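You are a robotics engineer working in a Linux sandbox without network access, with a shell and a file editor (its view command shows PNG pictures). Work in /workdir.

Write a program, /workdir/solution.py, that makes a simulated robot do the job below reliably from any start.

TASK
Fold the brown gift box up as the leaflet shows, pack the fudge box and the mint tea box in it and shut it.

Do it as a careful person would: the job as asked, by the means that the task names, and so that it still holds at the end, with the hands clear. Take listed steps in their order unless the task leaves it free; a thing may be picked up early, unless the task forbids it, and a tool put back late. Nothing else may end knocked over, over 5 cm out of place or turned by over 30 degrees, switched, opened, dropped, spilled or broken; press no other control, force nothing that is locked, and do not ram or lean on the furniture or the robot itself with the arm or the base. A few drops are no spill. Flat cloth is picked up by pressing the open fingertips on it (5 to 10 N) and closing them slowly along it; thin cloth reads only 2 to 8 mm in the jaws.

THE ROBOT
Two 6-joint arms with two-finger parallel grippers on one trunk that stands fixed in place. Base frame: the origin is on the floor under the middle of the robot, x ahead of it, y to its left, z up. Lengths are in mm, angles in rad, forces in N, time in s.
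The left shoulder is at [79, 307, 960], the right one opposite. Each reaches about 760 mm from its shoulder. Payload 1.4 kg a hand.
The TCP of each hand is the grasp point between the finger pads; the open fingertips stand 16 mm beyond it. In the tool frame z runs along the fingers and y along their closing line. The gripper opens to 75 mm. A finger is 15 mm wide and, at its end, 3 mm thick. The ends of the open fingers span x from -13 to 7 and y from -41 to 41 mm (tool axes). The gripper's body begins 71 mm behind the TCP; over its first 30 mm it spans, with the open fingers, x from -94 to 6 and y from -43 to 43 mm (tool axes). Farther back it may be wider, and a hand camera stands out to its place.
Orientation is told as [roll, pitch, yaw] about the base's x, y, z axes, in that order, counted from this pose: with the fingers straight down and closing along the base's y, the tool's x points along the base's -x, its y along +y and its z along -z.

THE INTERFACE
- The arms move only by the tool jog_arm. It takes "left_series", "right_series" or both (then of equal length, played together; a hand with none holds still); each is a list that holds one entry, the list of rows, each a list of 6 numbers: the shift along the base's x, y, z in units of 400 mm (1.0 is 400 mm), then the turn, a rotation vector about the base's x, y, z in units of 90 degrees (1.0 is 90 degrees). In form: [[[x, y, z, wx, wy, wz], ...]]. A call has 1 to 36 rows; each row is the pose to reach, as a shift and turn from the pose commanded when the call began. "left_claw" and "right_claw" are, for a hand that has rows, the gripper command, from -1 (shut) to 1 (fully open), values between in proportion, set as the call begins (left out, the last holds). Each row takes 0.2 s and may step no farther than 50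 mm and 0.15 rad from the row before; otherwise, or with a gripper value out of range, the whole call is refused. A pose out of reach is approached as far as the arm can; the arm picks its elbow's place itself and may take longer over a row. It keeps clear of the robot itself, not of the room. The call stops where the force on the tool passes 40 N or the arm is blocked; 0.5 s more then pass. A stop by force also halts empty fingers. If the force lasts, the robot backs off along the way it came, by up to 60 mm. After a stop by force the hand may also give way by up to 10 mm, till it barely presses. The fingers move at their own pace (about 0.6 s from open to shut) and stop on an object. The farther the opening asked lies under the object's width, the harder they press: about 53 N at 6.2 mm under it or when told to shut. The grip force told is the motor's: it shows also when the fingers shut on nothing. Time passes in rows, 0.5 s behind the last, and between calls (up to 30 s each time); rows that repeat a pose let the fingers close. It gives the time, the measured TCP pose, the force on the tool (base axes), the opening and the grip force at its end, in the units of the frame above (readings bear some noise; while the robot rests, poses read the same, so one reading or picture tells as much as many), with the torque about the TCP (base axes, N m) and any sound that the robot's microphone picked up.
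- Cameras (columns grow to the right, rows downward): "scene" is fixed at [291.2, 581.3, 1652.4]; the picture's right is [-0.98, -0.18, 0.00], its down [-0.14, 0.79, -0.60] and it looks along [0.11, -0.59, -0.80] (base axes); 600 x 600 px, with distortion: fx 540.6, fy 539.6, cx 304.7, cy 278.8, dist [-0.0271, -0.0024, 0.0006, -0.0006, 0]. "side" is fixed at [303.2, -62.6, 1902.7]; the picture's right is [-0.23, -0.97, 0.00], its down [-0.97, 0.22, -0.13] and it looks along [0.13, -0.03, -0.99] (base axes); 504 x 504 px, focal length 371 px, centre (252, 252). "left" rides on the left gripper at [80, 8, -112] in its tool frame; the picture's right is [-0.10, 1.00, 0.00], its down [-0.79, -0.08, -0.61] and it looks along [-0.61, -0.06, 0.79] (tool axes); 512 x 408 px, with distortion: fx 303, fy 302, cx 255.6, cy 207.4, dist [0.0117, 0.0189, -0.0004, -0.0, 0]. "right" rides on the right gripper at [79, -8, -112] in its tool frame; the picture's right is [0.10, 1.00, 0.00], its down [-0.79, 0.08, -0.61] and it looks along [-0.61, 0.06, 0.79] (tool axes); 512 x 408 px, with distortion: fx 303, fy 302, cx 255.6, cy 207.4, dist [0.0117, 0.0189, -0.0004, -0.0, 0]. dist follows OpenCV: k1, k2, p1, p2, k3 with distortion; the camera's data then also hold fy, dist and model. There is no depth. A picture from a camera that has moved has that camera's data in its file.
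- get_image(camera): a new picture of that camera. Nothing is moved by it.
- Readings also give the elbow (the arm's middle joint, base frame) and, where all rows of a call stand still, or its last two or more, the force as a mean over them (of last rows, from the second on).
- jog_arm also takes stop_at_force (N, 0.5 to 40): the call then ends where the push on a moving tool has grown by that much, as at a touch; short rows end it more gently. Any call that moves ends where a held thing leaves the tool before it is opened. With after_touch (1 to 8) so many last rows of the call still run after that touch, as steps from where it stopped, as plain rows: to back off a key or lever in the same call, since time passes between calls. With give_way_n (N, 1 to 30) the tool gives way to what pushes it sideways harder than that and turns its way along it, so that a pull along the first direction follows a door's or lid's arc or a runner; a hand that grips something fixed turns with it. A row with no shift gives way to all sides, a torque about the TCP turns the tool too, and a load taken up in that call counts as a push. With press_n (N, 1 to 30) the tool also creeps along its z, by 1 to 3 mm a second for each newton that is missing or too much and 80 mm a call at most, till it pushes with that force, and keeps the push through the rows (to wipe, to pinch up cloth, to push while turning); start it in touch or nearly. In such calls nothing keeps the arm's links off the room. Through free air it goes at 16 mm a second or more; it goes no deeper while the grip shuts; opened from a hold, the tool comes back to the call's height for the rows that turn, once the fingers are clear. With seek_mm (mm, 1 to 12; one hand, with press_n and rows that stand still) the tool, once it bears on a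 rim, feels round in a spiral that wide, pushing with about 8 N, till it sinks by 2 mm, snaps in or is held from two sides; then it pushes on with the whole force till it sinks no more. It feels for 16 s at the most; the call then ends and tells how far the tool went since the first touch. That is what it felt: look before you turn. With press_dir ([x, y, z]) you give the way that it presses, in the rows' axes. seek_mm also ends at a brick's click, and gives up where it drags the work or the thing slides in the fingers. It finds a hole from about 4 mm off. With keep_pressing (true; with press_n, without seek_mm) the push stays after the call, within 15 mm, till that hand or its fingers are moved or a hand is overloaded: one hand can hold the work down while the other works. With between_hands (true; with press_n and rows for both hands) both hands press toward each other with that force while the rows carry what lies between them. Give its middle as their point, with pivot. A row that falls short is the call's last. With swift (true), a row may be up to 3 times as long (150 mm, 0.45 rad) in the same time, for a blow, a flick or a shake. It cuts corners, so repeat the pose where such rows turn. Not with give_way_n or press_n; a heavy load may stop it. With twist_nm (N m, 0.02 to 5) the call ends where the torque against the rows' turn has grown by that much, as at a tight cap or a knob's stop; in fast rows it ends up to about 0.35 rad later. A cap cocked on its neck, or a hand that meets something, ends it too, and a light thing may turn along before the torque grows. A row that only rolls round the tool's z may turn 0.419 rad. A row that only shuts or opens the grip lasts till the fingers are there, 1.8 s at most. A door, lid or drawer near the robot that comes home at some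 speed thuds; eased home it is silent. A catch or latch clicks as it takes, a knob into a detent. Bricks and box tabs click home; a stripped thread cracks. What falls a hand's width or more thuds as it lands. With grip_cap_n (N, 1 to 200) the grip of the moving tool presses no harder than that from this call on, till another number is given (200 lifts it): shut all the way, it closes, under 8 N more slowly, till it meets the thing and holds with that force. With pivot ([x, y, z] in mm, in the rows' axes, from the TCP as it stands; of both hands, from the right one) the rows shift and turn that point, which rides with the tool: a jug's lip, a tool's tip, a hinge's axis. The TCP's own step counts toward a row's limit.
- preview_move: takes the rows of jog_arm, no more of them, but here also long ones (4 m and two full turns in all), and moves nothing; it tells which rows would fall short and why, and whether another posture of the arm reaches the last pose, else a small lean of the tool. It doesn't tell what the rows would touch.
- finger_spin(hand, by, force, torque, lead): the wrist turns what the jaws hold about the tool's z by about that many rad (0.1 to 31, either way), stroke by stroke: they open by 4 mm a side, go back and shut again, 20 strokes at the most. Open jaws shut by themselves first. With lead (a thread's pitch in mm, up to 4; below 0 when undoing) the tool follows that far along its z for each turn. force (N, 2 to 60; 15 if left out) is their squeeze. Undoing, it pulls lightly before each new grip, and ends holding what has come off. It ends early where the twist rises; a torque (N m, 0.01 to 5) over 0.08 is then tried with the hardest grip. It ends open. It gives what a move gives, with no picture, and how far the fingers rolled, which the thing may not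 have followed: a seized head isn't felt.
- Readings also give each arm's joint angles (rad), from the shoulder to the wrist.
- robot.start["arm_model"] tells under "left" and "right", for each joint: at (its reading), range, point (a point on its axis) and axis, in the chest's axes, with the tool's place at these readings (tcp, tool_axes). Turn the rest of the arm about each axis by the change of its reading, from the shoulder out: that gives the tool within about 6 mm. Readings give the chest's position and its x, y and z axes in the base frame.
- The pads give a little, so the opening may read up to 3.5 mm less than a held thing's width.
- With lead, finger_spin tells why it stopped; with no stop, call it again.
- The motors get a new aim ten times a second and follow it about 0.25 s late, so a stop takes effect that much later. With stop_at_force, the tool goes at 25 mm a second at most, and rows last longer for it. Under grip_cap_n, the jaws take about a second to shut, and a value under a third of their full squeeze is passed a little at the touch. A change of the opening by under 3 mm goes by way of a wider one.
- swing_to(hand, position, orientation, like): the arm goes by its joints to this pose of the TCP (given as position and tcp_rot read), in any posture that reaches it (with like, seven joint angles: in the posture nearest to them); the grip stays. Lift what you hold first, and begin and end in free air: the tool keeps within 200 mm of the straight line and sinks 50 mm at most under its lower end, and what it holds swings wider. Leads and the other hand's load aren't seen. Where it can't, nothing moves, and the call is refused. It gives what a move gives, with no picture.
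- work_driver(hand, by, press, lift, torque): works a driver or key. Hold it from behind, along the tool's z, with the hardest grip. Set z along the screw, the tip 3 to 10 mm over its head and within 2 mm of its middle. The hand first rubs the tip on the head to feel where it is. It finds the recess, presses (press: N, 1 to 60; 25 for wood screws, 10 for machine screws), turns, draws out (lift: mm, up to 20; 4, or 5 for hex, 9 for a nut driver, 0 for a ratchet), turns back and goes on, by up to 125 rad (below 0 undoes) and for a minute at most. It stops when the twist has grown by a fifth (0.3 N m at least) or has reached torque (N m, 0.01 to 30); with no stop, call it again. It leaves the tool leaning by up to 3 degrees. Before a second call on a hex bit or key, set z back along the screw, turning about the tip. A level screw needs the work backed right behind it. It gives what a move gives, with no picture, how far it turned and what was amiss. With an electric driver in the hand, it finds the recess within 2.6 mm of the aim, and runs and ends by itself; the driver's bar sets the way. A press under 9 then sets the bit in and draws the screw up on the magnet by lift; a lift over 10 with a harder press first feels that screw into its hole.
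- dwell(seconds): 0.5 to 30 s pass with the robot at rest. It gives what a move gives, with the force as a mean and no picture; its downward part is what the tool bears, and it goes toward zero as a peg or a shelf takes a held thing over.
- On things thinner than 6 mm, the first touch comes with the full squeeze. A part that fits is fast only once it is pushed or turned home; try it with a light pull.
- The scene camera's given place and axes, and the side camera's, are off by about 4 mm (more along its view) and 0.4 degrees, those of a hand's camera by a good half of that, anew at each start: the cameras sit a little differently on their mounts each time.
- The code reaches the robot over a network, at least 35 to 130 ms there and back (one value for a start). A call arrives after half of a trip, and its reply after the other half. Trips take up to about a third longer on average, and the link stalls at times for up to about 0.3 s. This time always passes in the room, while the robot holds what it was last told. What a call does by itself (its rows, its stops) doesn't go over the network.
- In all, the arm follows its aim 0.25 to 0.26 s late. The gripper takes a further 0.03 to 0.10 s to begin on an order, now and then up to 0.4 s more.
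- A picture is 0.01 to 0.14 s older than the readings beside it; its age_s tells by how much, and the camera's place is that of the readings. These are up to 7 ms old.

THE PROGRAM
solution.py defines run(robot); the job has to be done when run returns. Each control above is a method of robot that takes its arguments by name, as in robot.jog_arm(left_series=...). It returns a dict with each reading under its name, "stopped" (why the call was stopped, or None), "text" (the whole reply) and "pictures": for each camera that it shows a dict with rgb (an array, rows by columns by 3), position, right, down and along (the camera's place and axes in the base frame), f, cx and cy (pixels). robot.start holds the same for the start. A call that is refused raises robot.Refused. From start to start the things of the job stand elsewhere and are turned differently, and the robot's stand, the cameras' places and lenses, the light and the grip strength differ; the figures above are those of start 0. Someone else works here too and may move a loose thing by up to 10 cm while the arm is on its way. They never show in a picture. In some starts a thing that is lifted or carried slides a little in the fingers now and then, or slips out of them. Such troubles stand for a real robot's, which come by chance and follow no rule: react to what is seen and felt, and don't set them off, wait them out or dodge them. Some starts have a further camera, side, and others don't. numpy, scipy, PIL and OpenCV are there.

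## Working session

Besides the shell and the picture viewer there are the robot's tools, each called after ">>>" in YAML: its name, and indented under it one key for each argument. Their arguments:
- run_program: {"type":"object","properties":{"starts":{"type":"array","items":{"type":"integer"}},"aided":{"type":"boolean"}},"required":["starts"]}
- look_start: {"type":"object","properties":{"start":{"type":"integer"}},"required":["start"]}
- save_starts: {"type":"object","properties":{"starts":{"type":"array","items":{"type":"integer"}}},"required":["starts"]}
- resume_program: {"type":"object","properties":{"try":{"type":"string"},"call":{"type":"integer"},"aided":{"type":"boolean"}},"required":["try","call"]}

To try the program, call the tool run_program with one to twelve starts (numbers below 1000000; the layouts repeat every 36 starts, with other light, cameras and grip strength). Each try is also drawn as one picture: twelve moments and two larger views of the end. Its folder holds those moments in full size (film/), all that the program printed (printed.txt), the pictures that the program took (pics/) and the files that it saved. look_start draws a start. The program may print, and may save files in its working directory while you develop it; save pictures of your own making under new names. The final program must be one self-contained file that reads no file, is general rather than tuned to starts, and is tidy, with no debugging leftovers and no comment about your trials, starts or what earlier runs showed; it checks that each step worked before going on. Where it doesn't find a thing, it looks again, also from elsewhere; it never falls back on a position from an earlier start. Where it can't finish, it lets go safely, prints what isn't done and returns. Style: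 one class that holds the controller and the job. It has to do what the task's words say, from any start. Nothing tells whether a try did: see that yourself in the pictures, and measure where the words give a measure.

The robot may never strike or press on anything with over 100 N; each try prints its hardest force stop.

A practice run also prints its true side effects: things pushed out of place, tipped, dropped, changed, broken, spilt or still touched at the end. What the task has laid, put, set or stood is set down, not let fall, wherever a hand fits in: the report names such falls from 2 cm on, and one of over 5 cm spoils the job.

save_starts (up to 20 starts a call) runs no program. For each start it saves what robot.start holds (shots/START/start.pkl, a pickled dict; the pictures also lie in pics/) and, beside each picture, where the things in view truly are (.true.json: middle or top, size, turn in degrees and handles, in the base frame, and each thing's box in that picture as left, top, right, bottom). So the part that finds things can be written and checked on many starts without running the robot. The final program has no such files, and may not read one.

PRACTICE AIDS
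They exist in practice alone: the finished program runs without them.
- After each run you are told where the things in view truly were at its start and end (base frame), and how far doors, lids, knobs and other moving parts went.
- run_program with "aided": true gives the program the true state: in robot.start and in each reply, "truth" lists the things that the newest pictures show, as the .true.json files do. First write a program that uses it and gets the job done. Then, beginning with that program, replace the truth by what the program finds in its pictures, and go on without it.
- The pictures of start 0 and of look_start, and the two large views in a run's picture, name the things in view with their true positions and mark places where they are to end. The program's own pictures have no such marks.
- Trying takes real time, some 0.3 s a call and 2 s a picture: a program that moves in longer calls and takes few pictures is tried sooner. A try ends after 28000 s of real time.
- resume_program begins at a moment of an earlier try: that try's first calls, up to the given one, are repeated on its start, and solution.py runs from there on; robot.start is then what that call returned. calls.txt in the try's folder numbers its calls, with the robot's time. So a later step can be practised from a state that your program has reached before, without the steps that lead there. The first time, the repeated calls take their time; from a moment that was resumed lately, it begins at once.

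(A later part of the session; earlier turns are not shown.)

```bash
cd /workdir && ls && wc -l src/*.py && cat src/g_lid.py && cat exp/l2.py exp/l1.py
```

```text
exp
pics
runs
shots
solution.py
src
start0
tools
v
  146 src/a_head.py
  194 src/b_arm.py
  396 src/c_eye.py
   37 src/d_prep.py
  295 src/e_fold.py
  137 src/f_pack.py
   59 src/g_lid.py
 1264 total

    # ------------------------------------------------------------------ the lid

    @staticmethod
    def flap_frame(lid, flap):
        """Where the tuck flap's hinge is and how the flap is turned; lid is the lid's tilt from upright."""
        return vec(66.3, 0, 66.5) + turn('y', -lid) @ vec(0, 0, 124.3), turn('y', -lid - flap)

    def flap_grip(self, hand, flap=0.0, back=0.0, press=0.0):
        hinge, rotation = self.flap_frame(-2 - flap / 12, flap)
        axes = rotation @ tool(55, 0, -90)
        return self.at(hand, hinge + rotation @ vec(0, 35, 24) - back * axes[:, 2], axes, press * DOWN)

    def hold_lid(self, hand):
        """Grips the upright lid by its tuck flap and presses the box down through it."""
        self.move({hand: [self.at(hand, (20, 190, 240), tool(45, 20, -90)), self.flap_grip(hand, back=75)]}, gaps={hand: 60})
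        self.move({hand: self.flap_grip(hand)}, step=15)
        self.grip({hand: 0}, rows=4)
        self.move({hand: self.flap_grip(hand, press=11)})
        self.trace('lid held')

    def fold_wing(self, hand):
        self.sweep(hand, vec(69, 92, 138), ((60, 60, 60), (25, 30, 35), (0, 0, 0)), 3.0, 143)
        self.angles[hand + ' lid wing'] = 85

    def bend_flap(self, hand):
        """Bends the tuck flap that this hand grips forward, but only so far that it keeps its spring."""
        self.move({hand: [self.flap_grip(hand, flap, press=6) for flap in np.linspace(0, 96, 6)]}, step=12, rest=2)
        self.trace('bent')
        self.wait(2)
        self.move({hand: [self.flap_grip(hand, flap) for flap in (80, 60, 46)]}, step=15)
        self.angles['tuck flap'] = 46
        self.let_go(hand)
        self.trace('flap')

    def tuck_in(self):
        def on_flap(lid, flap, force=0.0, off=0.0, reach=42):
            hinge, rotation = self.flap_frame(lid, flap)
            way = -rotation[:, 0]
            point = hinge + rotation @ vec(1.5 + off, -10, reach)
            return self.touch('right', point, tool(35, np.interp(lid, (0, 60), (20, 32)), -90), way,
                              force * unit(vec(66.3, -10, 66.5) - point))

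        def behind(off, up=0.0, force=0.0):
            return self.at('left', (76 + off, 5, 48 + up), tool(35, 0, -90), (-force, 0, 0))

        self.move({'right': [on_flap(-2, 46, 0, 60), on_flap(-2, 46, 0, 15)]}, gaps={'right': 0})
        for stages in (((-2, 46), (8, 54, 0.5), (18, 60, 1)), ((30, 65, 1.3), (42, 68, 1.6))):
            self.move({'right': [on_flap(*stage) for stage in stages]}, step=8, rest=1)
            self.trace(f'lid {stages[-1]}')
        self.move({'left': [self.at('left', (60, 200, 200), tool(35, 0, -90)), behind(18, 70), behind(15)]}, gaps={'left': 0})
        self.move({'left': behind(0)}, step=6)
        self.trace('behind')
        for stages in (((45, 80, 3), (48, 95, 5)), ((50, 105, 6), (52, 113, 7)), ((58, 113, 7), (63, 113, 7)), ((68, 111, 6), (70, 108, 5))):
            self.move({'right': [on_flap(*stage) for stage in stages], 'left': [behind(0, 0, 0.7 * stage[2] - 1) for stage in stages]},
                      step=6, rest=1)
            self.trace(f'lid {stages[-1]}')
        self.move({'right': [on_flap(69, 100), on_flap(69, 100, 0, 20)], 'left': [behind(0), behind(10)]}, step=8, rest=1)
        self.trace('off')
def experiment(g):
    Dev.only = 'lid|tuck|front wall'; Dev.fine = 0
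    g.angles['tuck flap'] = 46; g.angles['lid'] = 0
    g.trace = lambda t: g.say(t)
    g.tuck_in()
    g.mark('tucked')
    g.snap('left', 'right', 'scene')
def experiment(g):
    Dev.only = 'lid|tuck'; Dev.fine = 0
    g.hold_front_wall('right', (395, 0, 0)); g.let_go('right'); g.park(); g.measure()
    for hand in HANDS:
        g.hold_lid(OTHER[hand])
        g.fold_wing(hand)
        g.park(hand)
        if hand == 'left':
            g.let_go('right'); g.park('right'); g.measure()
    g.mark('wings')
    g.bend_flap('left')
    g.park(); g.measure('lid', 'tuck flap')
    g.mark('flap')
```

```bash
cd /workdir && cat src/a_head.py src/b_arm.py
```

```text
"""Folds a flat mailer box, packs two small boxes in it and shuts it.

The box's own frame has its origin on the table under the middle of the box's floor, u toward
the lid, v to the left and z up. Lengths are in mm, forces in N, hinge angles in degrees.
"""
import re
from copy import copy
from types import SimpleNamespace

import cv2
import numpy as np
from scipy.ndimage import map_coordinates
from scipy.spatial.transform import Rotation

HANDS = ('left', 'right')
SIDE = {'left': 1, 'right': -1}
OTHER = {'left': 'right', 'right': 'left'}
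TABLE = 740.0
TRUNK = (810.0, 855.0)  # the heights between which the plate under the shoulders lies
FINGERTIP = 16.0
OPEN = 75.0
DOWN = np.array([0.0, 0.0, -1.0])

# The arms: joints in use, their stiffness (N mm / rad), the lag that their friction causes, and
# the play and the share of flex that lie between the motors and the links.
JOINTS = [0, 1, 3, 4, 5, 6]
STIFFNESS = np.array([80e3, 80e3, 80e3, 10e3, 10e3, 10e3])
FRICTION = np.radians([0.4, 1.25, 0.9, 0.8, 0.6, 0.7])
PLAY = np.radians([0.13, 0.02, 0.02, 0.12, 0.12, 0.25])
FLEX = 0.07
# Spread of what the readings hide: joint offsets, sag, tool turn (degrees), tool and base shift.
HIDDEN = np.array([1, 1, 1, 2, 2, 2, 0.1, 1.5, 1.5, 2.5, 2.5, 0.5, 0.6, 0.6, 0.6, 2.5, 2.5, 2.5, 10, 10, 5])
# A finger's outline in the tool frame, from the fingertip: x, thickness, z.
FINGER = np.array([(7, 3, 0), (-8, 3, 0), (-42, 12, -40), (-66, 17, -57), (-94, 22, -66), (-94, 22, -87),
                   (7, 22, -87)], float)
THROAT = np.array([7.0, 0.0, -78.0])  # the bar that spans the fingers' roots
APEX = (5.0, 2.1)  # the corner of a fingertip that its camera sees: x, and y beyond the pad

# Places of the left hand over the table (x, y, height, then out, ahead, yaw as in tool) for the first looks.
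SURVEY = [(380, 280, 240, 0, 4, -90), (300, 300, 260, 25, 25, -30), (420, 160, 260, 10, 18, -70)]
PARK = (380, 345, 190, 12, 8, -80)
CALIBRATION = [(300, 200, 230, 20, 10, 0), (300, 130, 130, 0, 25, 0), (340, 150, 130, 35, 0, 0),
               (330, 170, 150, 45, 20, 20), (390, 250, 120, 55, 10, 0), (370, 130, 150, 10, 10, 50),
               (430, 170, 140, 10, 10, -45), (380, 210, 110, 25, 0, -90), (400, 150, 170, 0, 0, -110),
               (320, 200, 190, 10, 0, -60)]

CELL = 5.0
MAP_X, MAP_Y = np.meshgrid(np.arange(0, 1050, CELL), np.arange(-700, 700, CELL), indexing='ij')


def vec(*values):
    return np.array(values, float)


def unit(v):
    return np.asarray(v, float) / np.linalg.norm(v)


def expm(w):
    return Rotation.from_rotvec(w).as_matrix()


def logm(matrix):
    return Rotation.from_matrix(matrix).as_rotvec()


def turn(axis, degrees):
    return expm(np.eye(3)['xyz'.index(axis)] * np.radians(degrees))


def cos(degrees):
    return np.cos(np.radians(degrees))


def sin(degrees):
    return np.sin(np.radians(degrees))


def tool(out=0, ahead=0, yaw=0):
    """A left hand's axes: fingers down, turned by yaw, then leaning back and out to its side."""
    return turn('x', -out) @ turn('y', -ahead) @ turn('z', yaw) @ np.diag([-1.0, 1.0, -1.0])


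def blank_panels():
    """The blank's panels, parents first: name -> parent, point on the hinge, its axis, outline."""
    def both(half):
        return half + [(u, -v) for u, v in reversed(half)]

    panels = {
        'floor': (None, (0, 0), (1, 0), both([(-64, 103.3), (64, 103.3)])),
        'front wall': ('floor', (-64, 0), (0, 1),
                       both([(-64, 100), (-128.7, 100), (-128.7, 11), (-121, 8), (-117.7, 1)])),
        'back wall': ('floor', (64, 0), (0, -1), both([(64, 100), (129, 100)])),
        'lid': ('back wall', (129, 0), (0, -1), both([(129, 92), (253.3, 92)])),
        'tuck flap': ('lid', (253.3, 0), (0, -1), both([(253.3, 88), (293, 88), (303, 85.3), (310.3, 78), (313, 68)])),
    }
    ear = [(126, 100), (124, 135), (111, 160), (70, 160), (67, 157), (67, 100)]
    for hand, s in SIDE.items():
        for name, parent, hinge, outline in (
                ('front ear', 'front wall', 99.9, [(-u, v) for u, v in ear]),
                ('back ear', 'back wall', 99.9, ear),
                ('outer wall', 'floor', 103.3, [(-65, 103.3), (-65, 168.3), (65, 168.3), (65, 103.3)]),
                ('wall top', hand + ' outer wall', 168.3, [(-62, 168.3), (-62, 175), (62, 175), (62, 168.3)]),
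                ('inner wall', hand + ' wall top', 175,
                 [(-62, 175), (-58, 238), (-46, 238), (-44, 241), (-24, 241), (-22, 238), (22, 238), (24, 241),
                  (44, 241), (46, 238), (58, 238), (62, 175)]),
                ('lid wing', 'lid', 92.1,
                 [(130, 92), (133, 103), (141, 118), (155, 131), (184, 148), (227, 148), (247, 92)])):
            panels[f'{hand} {name}'] = (parent, (0, s * hinge), (s, 0), [(u, s * v) for u, v in outline])
    return panels


PANELS = blank_panels()
LEAFLET = (420, 193, 275)
ITEMS = {'fudge box': (110, 52, 20), 'mint tea box': (100, 55, 20)}
CORNERS = np.array([(x, y, z) for x in (-0.5, 0.5) for y in (-0.5, 0.5) for z in (0, 1)])


class GiftBoxPacker:
    """Drives the two arms, reads the cameras and does the job step by step."""

    def __init__(self, robot):
        self.robot = robot
        self.reading = robot.start
        self.fixed = {name: np.zeros(6) for name in robot.start['pictures'] if name not in HANDS}
        self.tones = {}
        self.arms = {}
        for hand in HANDS:
            model, chest = robot.start['arm_model'][hand], np.array(robot.start['chest position'])
            axis = np.array(model['axis'])[JOINTS]
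            axes = Rotation.from_matrix(np.array(model['tool_axes']).T).as_matrix()
            self.arms[hand] = SimpleNamespace(
                zero=np.array(model['at'])[JOINTS], limits=np.array(model['range'])[JOINTS],
                point=np.array(model['point'])[JOINTS] + chest, axis=axis / np.linalg.norm(axis, axis=1)[:, None],
                tip=np.array(model['tcp']) + chest + FINGERTIP * axes[:, 2], axes=axes,
                errors=np.zeros(len(HIDDEN)), doubt=np.diag(HIDDEN ** 2.0), camera_shift=np.zeros(3),
                lag=np.zeros(6), rise=0.0, bears=np.zeros(3))
            self.forget_command(hand)
        self.unsure = False
        self.clicks = 0
        self.box = np.zeros(3)
        self.angles = dict.fromkeys(PANELS, 0.0)
        self.table = None
        self.leaflet = None
        self.items = {}

    # ------------------------------------------------------------------ the arms

    def motors(self, hand):
        return np.array(self.reading[hand + '_joint angles'])[JOINTS]

    def joints(self, hand):
        return self.motors(hand) - self.arms[hand].lag

    def gap(self, hand):
        return self.reading[hand + '_finger_gap']

    def forget_command(self, hand):
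        """At the start and after a stop the robot is commanded to where it stands."""
        arm = self.arms[hand]
        axes = Rotation.from_euler('xyz', self.reading[hand + '_tcp_rot']).as_matrix() @ tool()
        arm.sent = np.array(self.reading[hand + '_position']), axes
        arm.aim, arm.heading, arm.side, arm.push = self.joints(hand), np.zeros(6), np.zeros(6), np.zeros(3)

    def chain(self, hand, q):
        """The fingertip, the tool's axes and the joints' axes and points, as the readings have them."""
        arm = self.arms[hand]
        rotation, shift, axis, point = np.eye(3), np.zeros(3), [], []
        for own_axis, own_point, step in zip(arm.axis, arm.point, expm(arm.axis * (q - arm.zero)[:, None])):
            axis.append(rotation @ own_axis)
            point.append(rotation @ own_point + shift)
            shift = shift + rotation @ (own_point - step @ own_point)
            rotation = rotation @ step
        return rotation @ arm.tip + shift, rotation @ arm.axes, np.array(axis), np.array(point)

    def error_model(self, hand, q):
        """Also the Jacobian, and how each hidden error shifts and turns the fingertip."""
        tip, axes, axis, point = self.chain(hand, q)
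        jacobian = np.r_[np.cross(axis, tip - point).T, axis.T]
        load = np.cross(axis, tip + axes @ vec(-44, 0, -126) - point)[:, 2] / 300
        none, degree = np.zeros((3, 3)), np.radians(1)
        effect = np.c_[degree * jacobian, degree * jacobian * load, np.r_[none, degree * axes], np.r_[axes, none],
                       np.r_[np.eye(3), none]]
        return tip, axes, jacobian, effect

    def true_pose(self, hand, q=None):
        tip, axes, jacobian, effect = self.error_model(hand, self.joints(hand) if q is None else q)
        error = effect @ self.arms[hand].errors
        return tip + error[:3], expm(error[3:]) @ axes, jacobian

    def solve(self, hand, tip, axes, q):
        """Joint angles near q that bring the true fingertip to this pose, or None."""
        scale = vec(300, 300, 300, 1, 1, 1)
        for _ in range(60):
            now, now_axes, jacobian = self.true_pose(hand, q)
            miss = np.r_[tip - now, logm(axes @ now_axes.T)] / scale
            if np.abs(miss).max() < 4e-4:
                limits = self.arms[hand].limits
                return q if min((q - limits[:, 0]).min(), (limits[:, 1] - q).min()) > 0.025 else None
            jacobian = jacobian / scale[:, None]
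            step = jacobian.T @ np.linalg.solve(jacobian @ jacobian.T + 1e-4 * np.eye(6), miss)
            q = q + step * min(1, 0.4 / np.abs(step).max())
        return None

    def posture(self, hand, tip, axes):
        """Joint angles for a pose, with the elbow up, whatever the arm's present ones are."""
        arm = self.arms[hand]
        wrist = tip + axes @ vec(-44, 0, -182) - arm.point[0]
        bearing = np.arctan2(wrist[1], wrist[0]) * np.sign(arm.axis[0, 2])
        for roll in (0, -1.3, 1.3):
            q = self.solve(hand, tip, axes, vec(bearing, 0.6, 1.6, 0.6, 1.57, roll))
            if q is not None:
                return q
        return None

    def move(self, ways, step=30.0, gaps=None, rest=0, **options):
        """Takes each hand along its way: poses of (fingertip, axes, push that it exerts there).

        A hand that holds the box down meanwhile leans against the other hand's sideways push.
        """
        ways = {hand: way if isinstance(way, list) else [way] for hand, way in ways.items()}
        last = {hand: self.true_pose(hand, self.arms[hand].aim)[:2] + (self.arms[hand].push,) for hand in ways}
        paths = {hand: [] for hand in ways}
        for i in range(max(map(len, ways.values()))):
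            goal = {hand: way[min(i, len(way) - 1)] for hand, way in ways.items()}
            change = {hand: (goal[hand][0] - tip, logm(goal[hand][1] @ axes.T), goal[hand][2] - push)
                      for hand, (tip, axes, push) in last.items()}
            count = max(int(np.linalg.norm(part) / size + 0.95) for parts in change.values()
                        for part, size in zip(parts, (step, min(0.12, step / 100), 4))) or 1
            for hand, (tip, axes, push) in last.items():
                shift, spin, more = change[hand]
                for share in np.arange(1, count + 1) / count:
                    q = self.solve(hand, tip + share * shift, expm(share * spin) @ axes,
                                   paths[hand][-1][0] if paths[hand] else self.arms[hand].aim)
                    if q is None:
                        raise RuntimeError(f'the {hand} arm cannot reach {(tip + share * shift).round()}')
                    paths[hand].append((q, push + share * more))
            last = goal
        for hand in list(paths):
            holder = self.arms[OTHER[hand]]
            if OTHER[hand] not in paths and holder.push[2] < -10:
                paths[OTHER[hand]] = [(holder.aim, np.r_[-0.7 * push[:2], holder.push[2]]) for _, push in paths[hand]]
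        self.play({hand: path + path[-1:] * rest for hand, path in paths.items()}, gaps, **options)

    def swing(self, goals, gaps=None):
        """Takes each hand to its pose through free air, by its joints."""
        ends = {hand: self.posture(hand, *goal[:2]) for hand, goal in goals.items()}
        for hand, q in ends.items():
            if q is None:
                raise RuntimeError(f'the {hand} arm cannot reach {goals[hand][0].round()}')
        count = int(max(np.abs(q - self.arms[hand].aim).max() for hand, q in ends.items()) / 0.1) + 2
        shares = (1 - np.cos(np.linspace(0, np.pi, count + 1)[1:])) / 2
        self.play({hand: [(self.arms[hand].aim + share * (q - self.arms[hand].aim), np.zeros(3)) for share in shares]
                   for hand, q in ends.items()}, gaps)

    def grip(self, gaps, rows=3, **options):
        self.play({hand: [(self.arms[hand].aim, self.arms[hand].push)] * rows for hand in gaps}, gaps, **options)

    def wait(self, seconds):
        self.reading = self.robot.dwell(seconds=seconds)

    def renew_command(self):
        """After a stop the commanded poses are unsure: commands both hands, in free air, to where they are."""
        for hand in HANDS if self.unsure else ():
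            self.forget_command(hand)
            self.reading = self.robot.swing_to(
                hand=hand, position=list(self.reading[hand + '_position']),
                orientation=list(self.reading[hand + '_tcp_rot']), like=list(self.reading[hand + '_joint angles']))
        self.unsure = False

    def play(self, paths, gaps=None, firm=True, tries=4, **options):
        """Plays joint paths, aiming beyond them by what the joints' friction and the push take away.

        A jolt, or card that slips between the fingers, ends a call; the rest of the paths is then played anew.
        """
        count = len(next(iter(paths.values())))
        poses = {hand: [self.arms[hand].sent] * (count + 1) for hand in HANDS}
        for hand, path in paths.items():
            arm, anchor = self.arms[hand], self.joints(hand)
            for i, (q, push) in enumerate(path):
                moves = np.abs(q - anchor) > np.radians(0.12)
                arm.heading = np.where(moves, np.sign(q - anchor), arm.heading / 2)
                anchor, arm.side = np.where(moves, q, anchor), np.where(moves, arm.heading, arm.side)
                _, axes, jacobian = self.true_pose(hand, q)
                give = np.r_[push, np.cross(axes @ arm.bears, push)] @ jacobian / STIFFNESS
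                arm.lag = arm.side * PLAY + FLEX * give
                tip, axes = self.chain(hand, q + arm.lag + arm.heading * FRICTION + give)[:2]
                poses[hand][i + 1] = tip - FINGERTIP * axes[:, 2], axes
                arm.aim, arm.push = q, push
        rows, sources = {hand: [] for hand in HANDS}, []
        for i in range(count):
            change = {hand: (way[i + 1][0] - way[i][0], logm(way[i + 1][1] @ way[i][1].T))
                      for hand, way in poses.items()}
            parts = 1 + int(max(max(np.linalg.norm(shift) / 48, np.linalg.norm(spin) / 0.145)
                                for shift, spin in change.values()))
            sources += [i] * parts
            for hand, (shift, spin) in change.items():
                rows[hand] += [(poses[hand][i][0] + share * shift, expm(share * spin) @ poses[hand][i][1])
                               for share in np.arange(1, parts + 1) / parts]
        for hand, gap in (gaps or {}).items():
            options[hand + '_claw'] = float(np.clip(2 * gap / OPEN - 1, -1, 1))
        for first in range(0, len(sources), 36):
            series = {}
            for hand, arm in self.arms.items():
                batch = rows[hand][first:first + 36]
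                series[hand + '_series'] = [[np.r_[(place - arm.sent[0]) / 400,
                                                   logm(axes @ arm.sent[1].T) / (np.pi / 2)].tolist()
                                             for place, axes in batch]]
                arm.sent = batch[-1]
            self.reading = self.robot.jog_arm(**series, **options)
            self.clicks += self.reading['text'].count('click')
            reason = self.reading['stopped'] or ('out of reach' if 'out of reach' in self.reading['text'] else None)
            if not reason:
                continue
            whole = {hand: paths.get(hand, [(arm.aim, arm.push)] * count) for hand, arm in self.arms.items()}
            for hand in HANDS:
                self.forget_command(hand)
            self.unsure = True
            if not firm:
                return
            row = re.search(r'row (\d+).*(left the tool|force on the tool)', reason)
            done = sources[min(first + int(row[1]), len(sources) - 1)] if row else 0
            astray = max(np.linalg.norm(self.true_pose(hand)[0] - self.true_pose(hand, path[done][0])[0])
                         for hand, path in whole.items())
            if not row or astray > 35 or tries == 1:
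                raise RuntimeError(f'the arms stopped: {reason}')
            return self.play({hand: path[done:] for hand, path in whole.items()}, tries=tries - 1, **options)

    def at(self, hand, tip, axes, push=(0, 0, 0), box=None):
        """A pose that is told in the box's frame for the left hand; the right hand's is its mirror image."""
        x, y, yaw = self.box if box is None else box
        mirror = np.diag([1.0, SIDE[hand], 1.0])
        frame = turn('z', yaw) @ mirror
        return vec(x, y, TABLE + self.arms[hand].rise) + frame @ tip, frame @ axes @ mirror, frame @ push

    def place_of(self, hand):
        """Where the fingertip is in the box's frame, told as for the left hand."""
        origin, _, _ = self.at(hand, (0, 0, 0), np.eye(3))
        return turn('z', -self.box[2]) @ (self.true_pose(hand)[0] - origin) * vec(1, SIDE[hand], 1)
```

View /workdir/runs/048_start14/film.png

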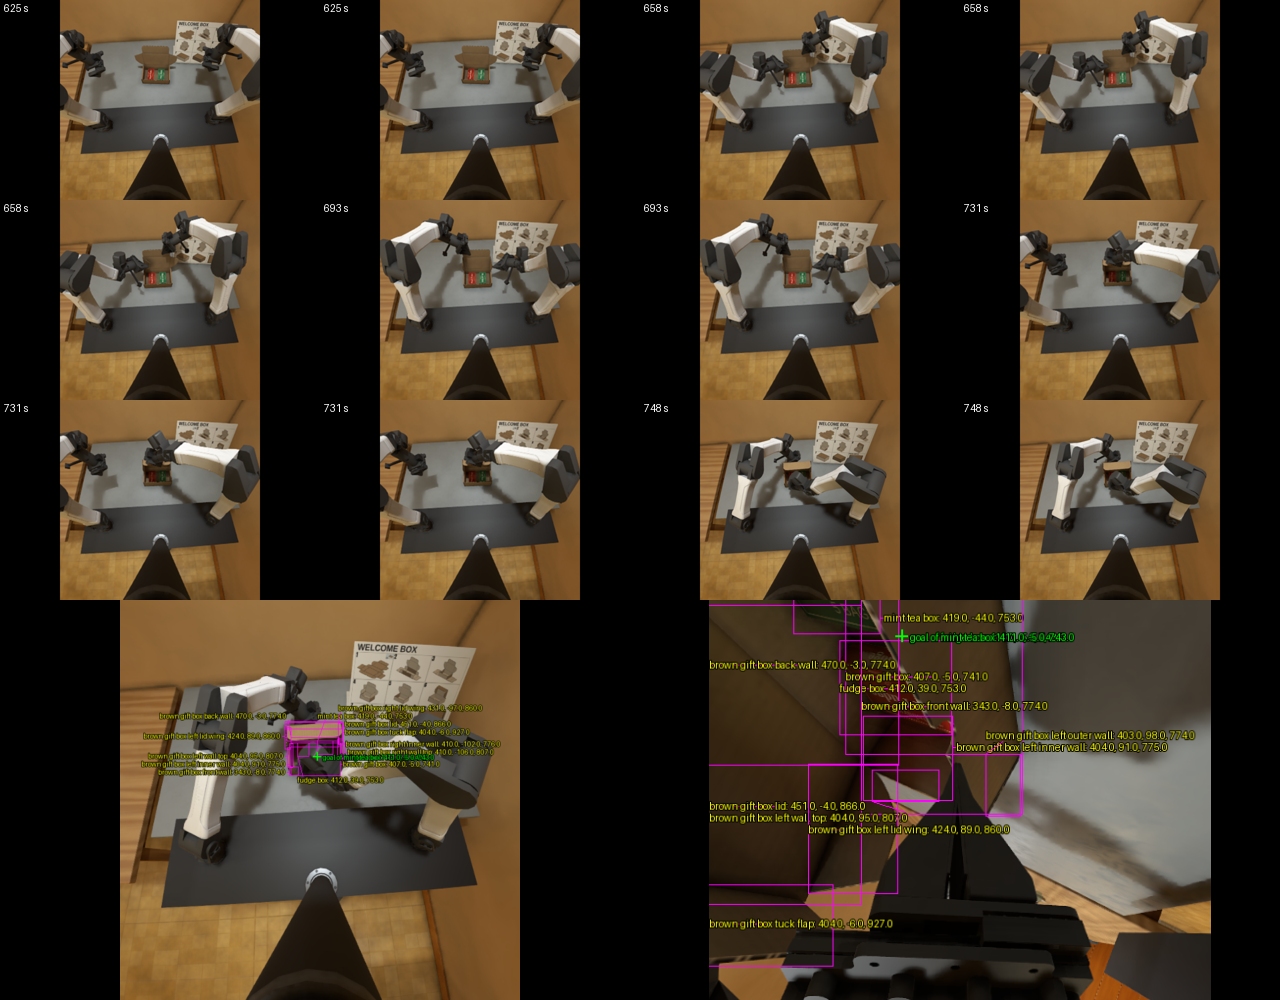

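```bash
cd /workdir && cat tools/p.sh; cut -c1-260 runs/048_start14/printed.txt | head -50; cat tools/devtail.py
```

```text
#!/bin/bash
# p.sh [from] [to] : printed lines of the newest run
d=$(ls -d /workdir/runs/* | tail -1); sed -n "${1:-1},${2:-30}p" $d/printed.txt | cut -c1-${3:-200}
#434 lid (18, 60, 1) L[-42 344 187] e[-2  1 -3] a1 F[-3 -2 -1] g45.5 R[ -3 -15 207] e[ 7 -1  8] a2 F[ 2 -1  2] g0.0 | frwa=90 Lliwi=87 li=11 Rliwi=90 tufl=66 box[412, -3, 741]-1/0
#435 lid (42, 68, 1.6) L[-42 344 187] e[-1  1 -3] a1 F[-3 -1 -1] g45.5 R[-47 -18 163] e[ 9 -3 13] a3 F[2 0 3] g0.0 | frwa=90 Lliwi=87 li=28 Rliwi=90 tufl=86 box[412, -3, 741]-1/0
#437 behind L[74  6 43] e[-2  1 -5] a1 F[ 5 -2  0] g0.0 R[-47 -18 162] e[ 9 -3 13] a3 F[ 0 -2  2] g0.0 | frwa=90 Lliwi=87 li=28 Rliwi=90 tufl=87 box[412, -3, 741]-1/0
#438 lid (48, 95, 5) L[70  7 40] e[-6  2 -8] a2 F[ 4 -2  0] g0.0 R[-38 -18 137] e[16 -3 17] a4 F[-1  0  4] g0.0 | frwa=90 Lliwi=87 li=33 Rliwi=90 tufl=117 box[412, -3, 741]-1/0
#439 lid (52, 113, 7) L[67  6 43] e[-9  1 -5] a2 F[4 0 0] g0.0 R[-28 -13 113] e[18  1 10] a4 F[-3 -1  2] g0.0 | frwa=90 Lliwi=87 li=27 Rliwi=90 tufl=131 box[409, -5, 741]1/0
#440 lid (63, 113, 7) L[67  6 44] e[-9  1 -4] a2 F[6 0 1] g0.0 R[-27  -8  97] e[24  3 17] a6 F[-1  0  1] g0.0 | frwa=90 Lliwi=87 li=25 Rliwi=90 tufl=120 box[408, -5, 741]2/0
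#441 lid (70, 108, 5) L[67  6 44] e[-9  1 -4] a2 F[ 5 -1  1] g0.0 R[-34  -8  83] e[21  2 17] a5 F[0 1 0] g0.0 | frwa=90 Lliwi=87 li=23 Rliwi=90 tufl=100 box[407, -5, 741]2/0
#442 off L[86  3 52] e[ 0 -2  4] a0 F[-5  2  1] g0.0 R[-81 -14  74] e[ 1 -1  0] a0 F[ 0 -2  0] g0.0 | frwa=90 Lliwi=87 li=16 Rliwi=90 tufl=69 box[407, -5, 741]2/0
, s.state(), dict(s.robot.truth)); print(f'== {name} call {s.robot.n} t={s.reading["time_s"]:.0f}', s.true())
                                ~~~~~~~^^
  File "solution.py", line 1287, in state
    def state(s): return pickle.dumps({k: v for k, v in s.__dict__.items() if k not in ('robot', 'reading', 'views')} | {'reading': {k: v for k, v in s.reading.items() if k not in ('pictures', 'truth', 'arm_model')}})
                         ~~~~~~~~~~~~^^^^^^^^^^^^^^^^^^^^^^^^^^^^^^^^^^^^^^^^^^^^^^^^^^^^^^^^^^^^^^^^^^^^^^^^^^^^^^^^^^^^^^^^^^^^^^^^^^^^^^^^^^^^^^^^^^^^^^^^^^^^^^^^^^^^^^^^^^^^^^^^^^^^^^^^^^^^^^^^^^^^^^^^^^^^^^^^^^^^
AttributeError: Can't get local object 'experiment.<locals>.<lambda>'

#442 died L[86  3 52] e[ 0 -2  4] a0 F[-5  2  1] g0.0 R[-81 -14  74] e[ 1 -1  0] a0 F[ 0 -2  0] g0.0 | frwa=90 Lliwi=87 li=16 Rliwi=90 tufl=69 box[407, -5, 741]2/0
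Traceback (most recent call last):
  File "solution.py", line 1317, in run
    pickle.dump(dict(log=g.robot.log, marks=g.marks, end=g.state()), open('log.pkl', 'wb'))
                                                         ~~~~~~~^^
  File "solution.py", line 1287, in state
    def state(s): return pickle.dumps({k: v for k, v in s.__dict__.items() if k not in ('robot', 'reading', 'views')} | {'reading': {k: v for k, v in s.reading.items() if k not in ('pictures', 'truth', 'arm_model')}})
                         ~~~~~~~~~~~~^^^^^^^^^^^^^^^^^^^^^^^^^^^^^^^^^^^^^^^^^^^^^^^^^^^^^^^^^^^^^^^^^^^^^^^^^^^^^^^^^^^^^^^^^^^^^^^^^^^^^^^^^^^^^^^^^^^^^^^^^^^^^^^^^^^^^^^^^^^^^^^^^^^^^^^^^^^^^^^^^^^^^^^^^^^^^^^^^^^^
AttributeError: Can't get local object 'experiment.<locals>.<lambda>'

# ======== development harness
import pickle, base64, traceback, zlib
np.set_printoptions(suppress=True, precision=1, linewidth=200)
class Tap:
    def __init__(s, robot, n=0):
        s.r = robot; s.start = robot.start; s.n = n; s.log = []; s.truth = {}; s.note(robot.start); s.job = None
    def note(s, rep):
        for t in rep.get('truth') or []: s.truth[t['name'].replace('brown gift box ', '')] = t
    def __getattr__(s, name):
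        def call(**kw):
            rep = getattr(s.r, name)(**kw); s.n += 1; s.note(rep)
            slim = dict(rep); slim['pictures'] = {k: {a: b for a, b in p.items() if a != 'rgb'} for k, p in (rep.get('pictures') or {}).items()}
            s.log.append((s.n, name, kw, slim, s.job.state() if name == 'get_image' else None))
            if name != 'get_image':
                extra = [l for l in rep['text'].split('\n') if l.strip() and not any(k in l for k in ('time_s', '_position', 'tcp_rot', 'ft_force', '_moment', 'finger_gap', 'gripper_force', 'joint angles', '_elbow', 'joints allow', 'chest ', 'stops so far', 'mean', 'head pan'))]
                if extra: print(f'   #{s.n} NOTE', str(extra)[:300])
            return rep
        return call
def short(n): return ''.join(w[0].upper() if w in HANDS else w[:2] for w in n.split())
class Dev(GiftBoxPacker):
    marks = {}; unsure = False; clicks = 0; fine = 0; only = ''
    def state(s): return pickle.dumps({k: v for k, v in s.__dict__.items() if k not in ('robot', 'reading', 'views')} | {'reading': {k: v for k, v in s.reading.items() if k not in ('pictures', 'truth', 'arm_model')}})
    def mark(s, name):
        s.marks[name] = (s.robot.n, s.state(), dict(s.robot.truth)); print(f'== {name} call {s.robot.n} t={s.reading["time_s"]:.0f}', s.true())
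    def true(s):
        T = s.robot.truth; b = T.get('brown gift box')
        return ' '.join(f"{short(n)}={t['now']:.{s.fine}f}" for n, t in sorted(T.items()) if 'now' in t and abs(t['now']) > 1.5 and re.search(s.only, n)) + (f" box{[int(x) for x in b['centre']]}{b['yaw'] + 90:.0f}/{b['tilt']}" if b else '')
    def say(s, tag='', hands=HANDS):
        out = []
        for h in hands:
            tip, R, _ = s.true_pose(h); t2, R2, _ = s.true_pose(h, s.arms[h].aim); m = turn('z', -s.box[2]) * vec(1, SIDE[h], 1)[:, None]
            out.append(f"{h[0].upper()}{s.place_of(h).round().astype(int)} e{(m @ (tip - t2)).round().astype(int)} a{np.degrees(np.linalg.norm(logm(R @ R2.T))):.0f} F{(m @ s.reading[h + '_ft_force']).round().astype(int)} g{s.gap(h):.1f}")
        print(f'#{s.robot.n}', tag, ' '.join(out), '|', s.true())
    def trace(s, tag): s.say(tag, [h for h in HANDS if s.arms[h].push[2] > -10 and s.place_of(h)[1] < 290] or HANDS)
    def measure(s, *hinges, **kw):
        b = s.box.copy(); sup = GiftBoxPacker.measure(s, *hinges, **kw)
        print(f'#{s.robot.n} EST {sup:.2f} {s.box} d{s.box - b}', ' '.join(f'{short(n)}={s.angles[n]:.0f}' for n in hinges), '|', s.true()); return sup
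    est = measure
    def snap(s, *names):
        for n in names: s.robot.get_image(camera=n) if n in HANDS or n in s.fixed else None
def run(robot):
    if RESUME:
        n, st, T = pickle.loads(zlib.decompress(base64.b64decode(RESUME)))
        g = Dev.__new__(Dev); g.__dict__.update(pickle.loads(st)); g.robot = Tap(robot, n); g.robot.truth = T | g.robot.truth
    else:
        g = Dev(Tap(robot))
    g.robot.job = g
    for a in g.arms.values(): a.__dict__.setdefault('rise', 0.0); a.__dict__.setdefault('bears', np.zeros(3))
    try: experiment(g)
    except Exception: print(traceback.format_exc()[-700:]); g.say('died')
    finally:
        pickle.dump(dict(log=g.robot.log, marks=g.marks, end=g.state()), open('log.pkl', 'wb'))
```

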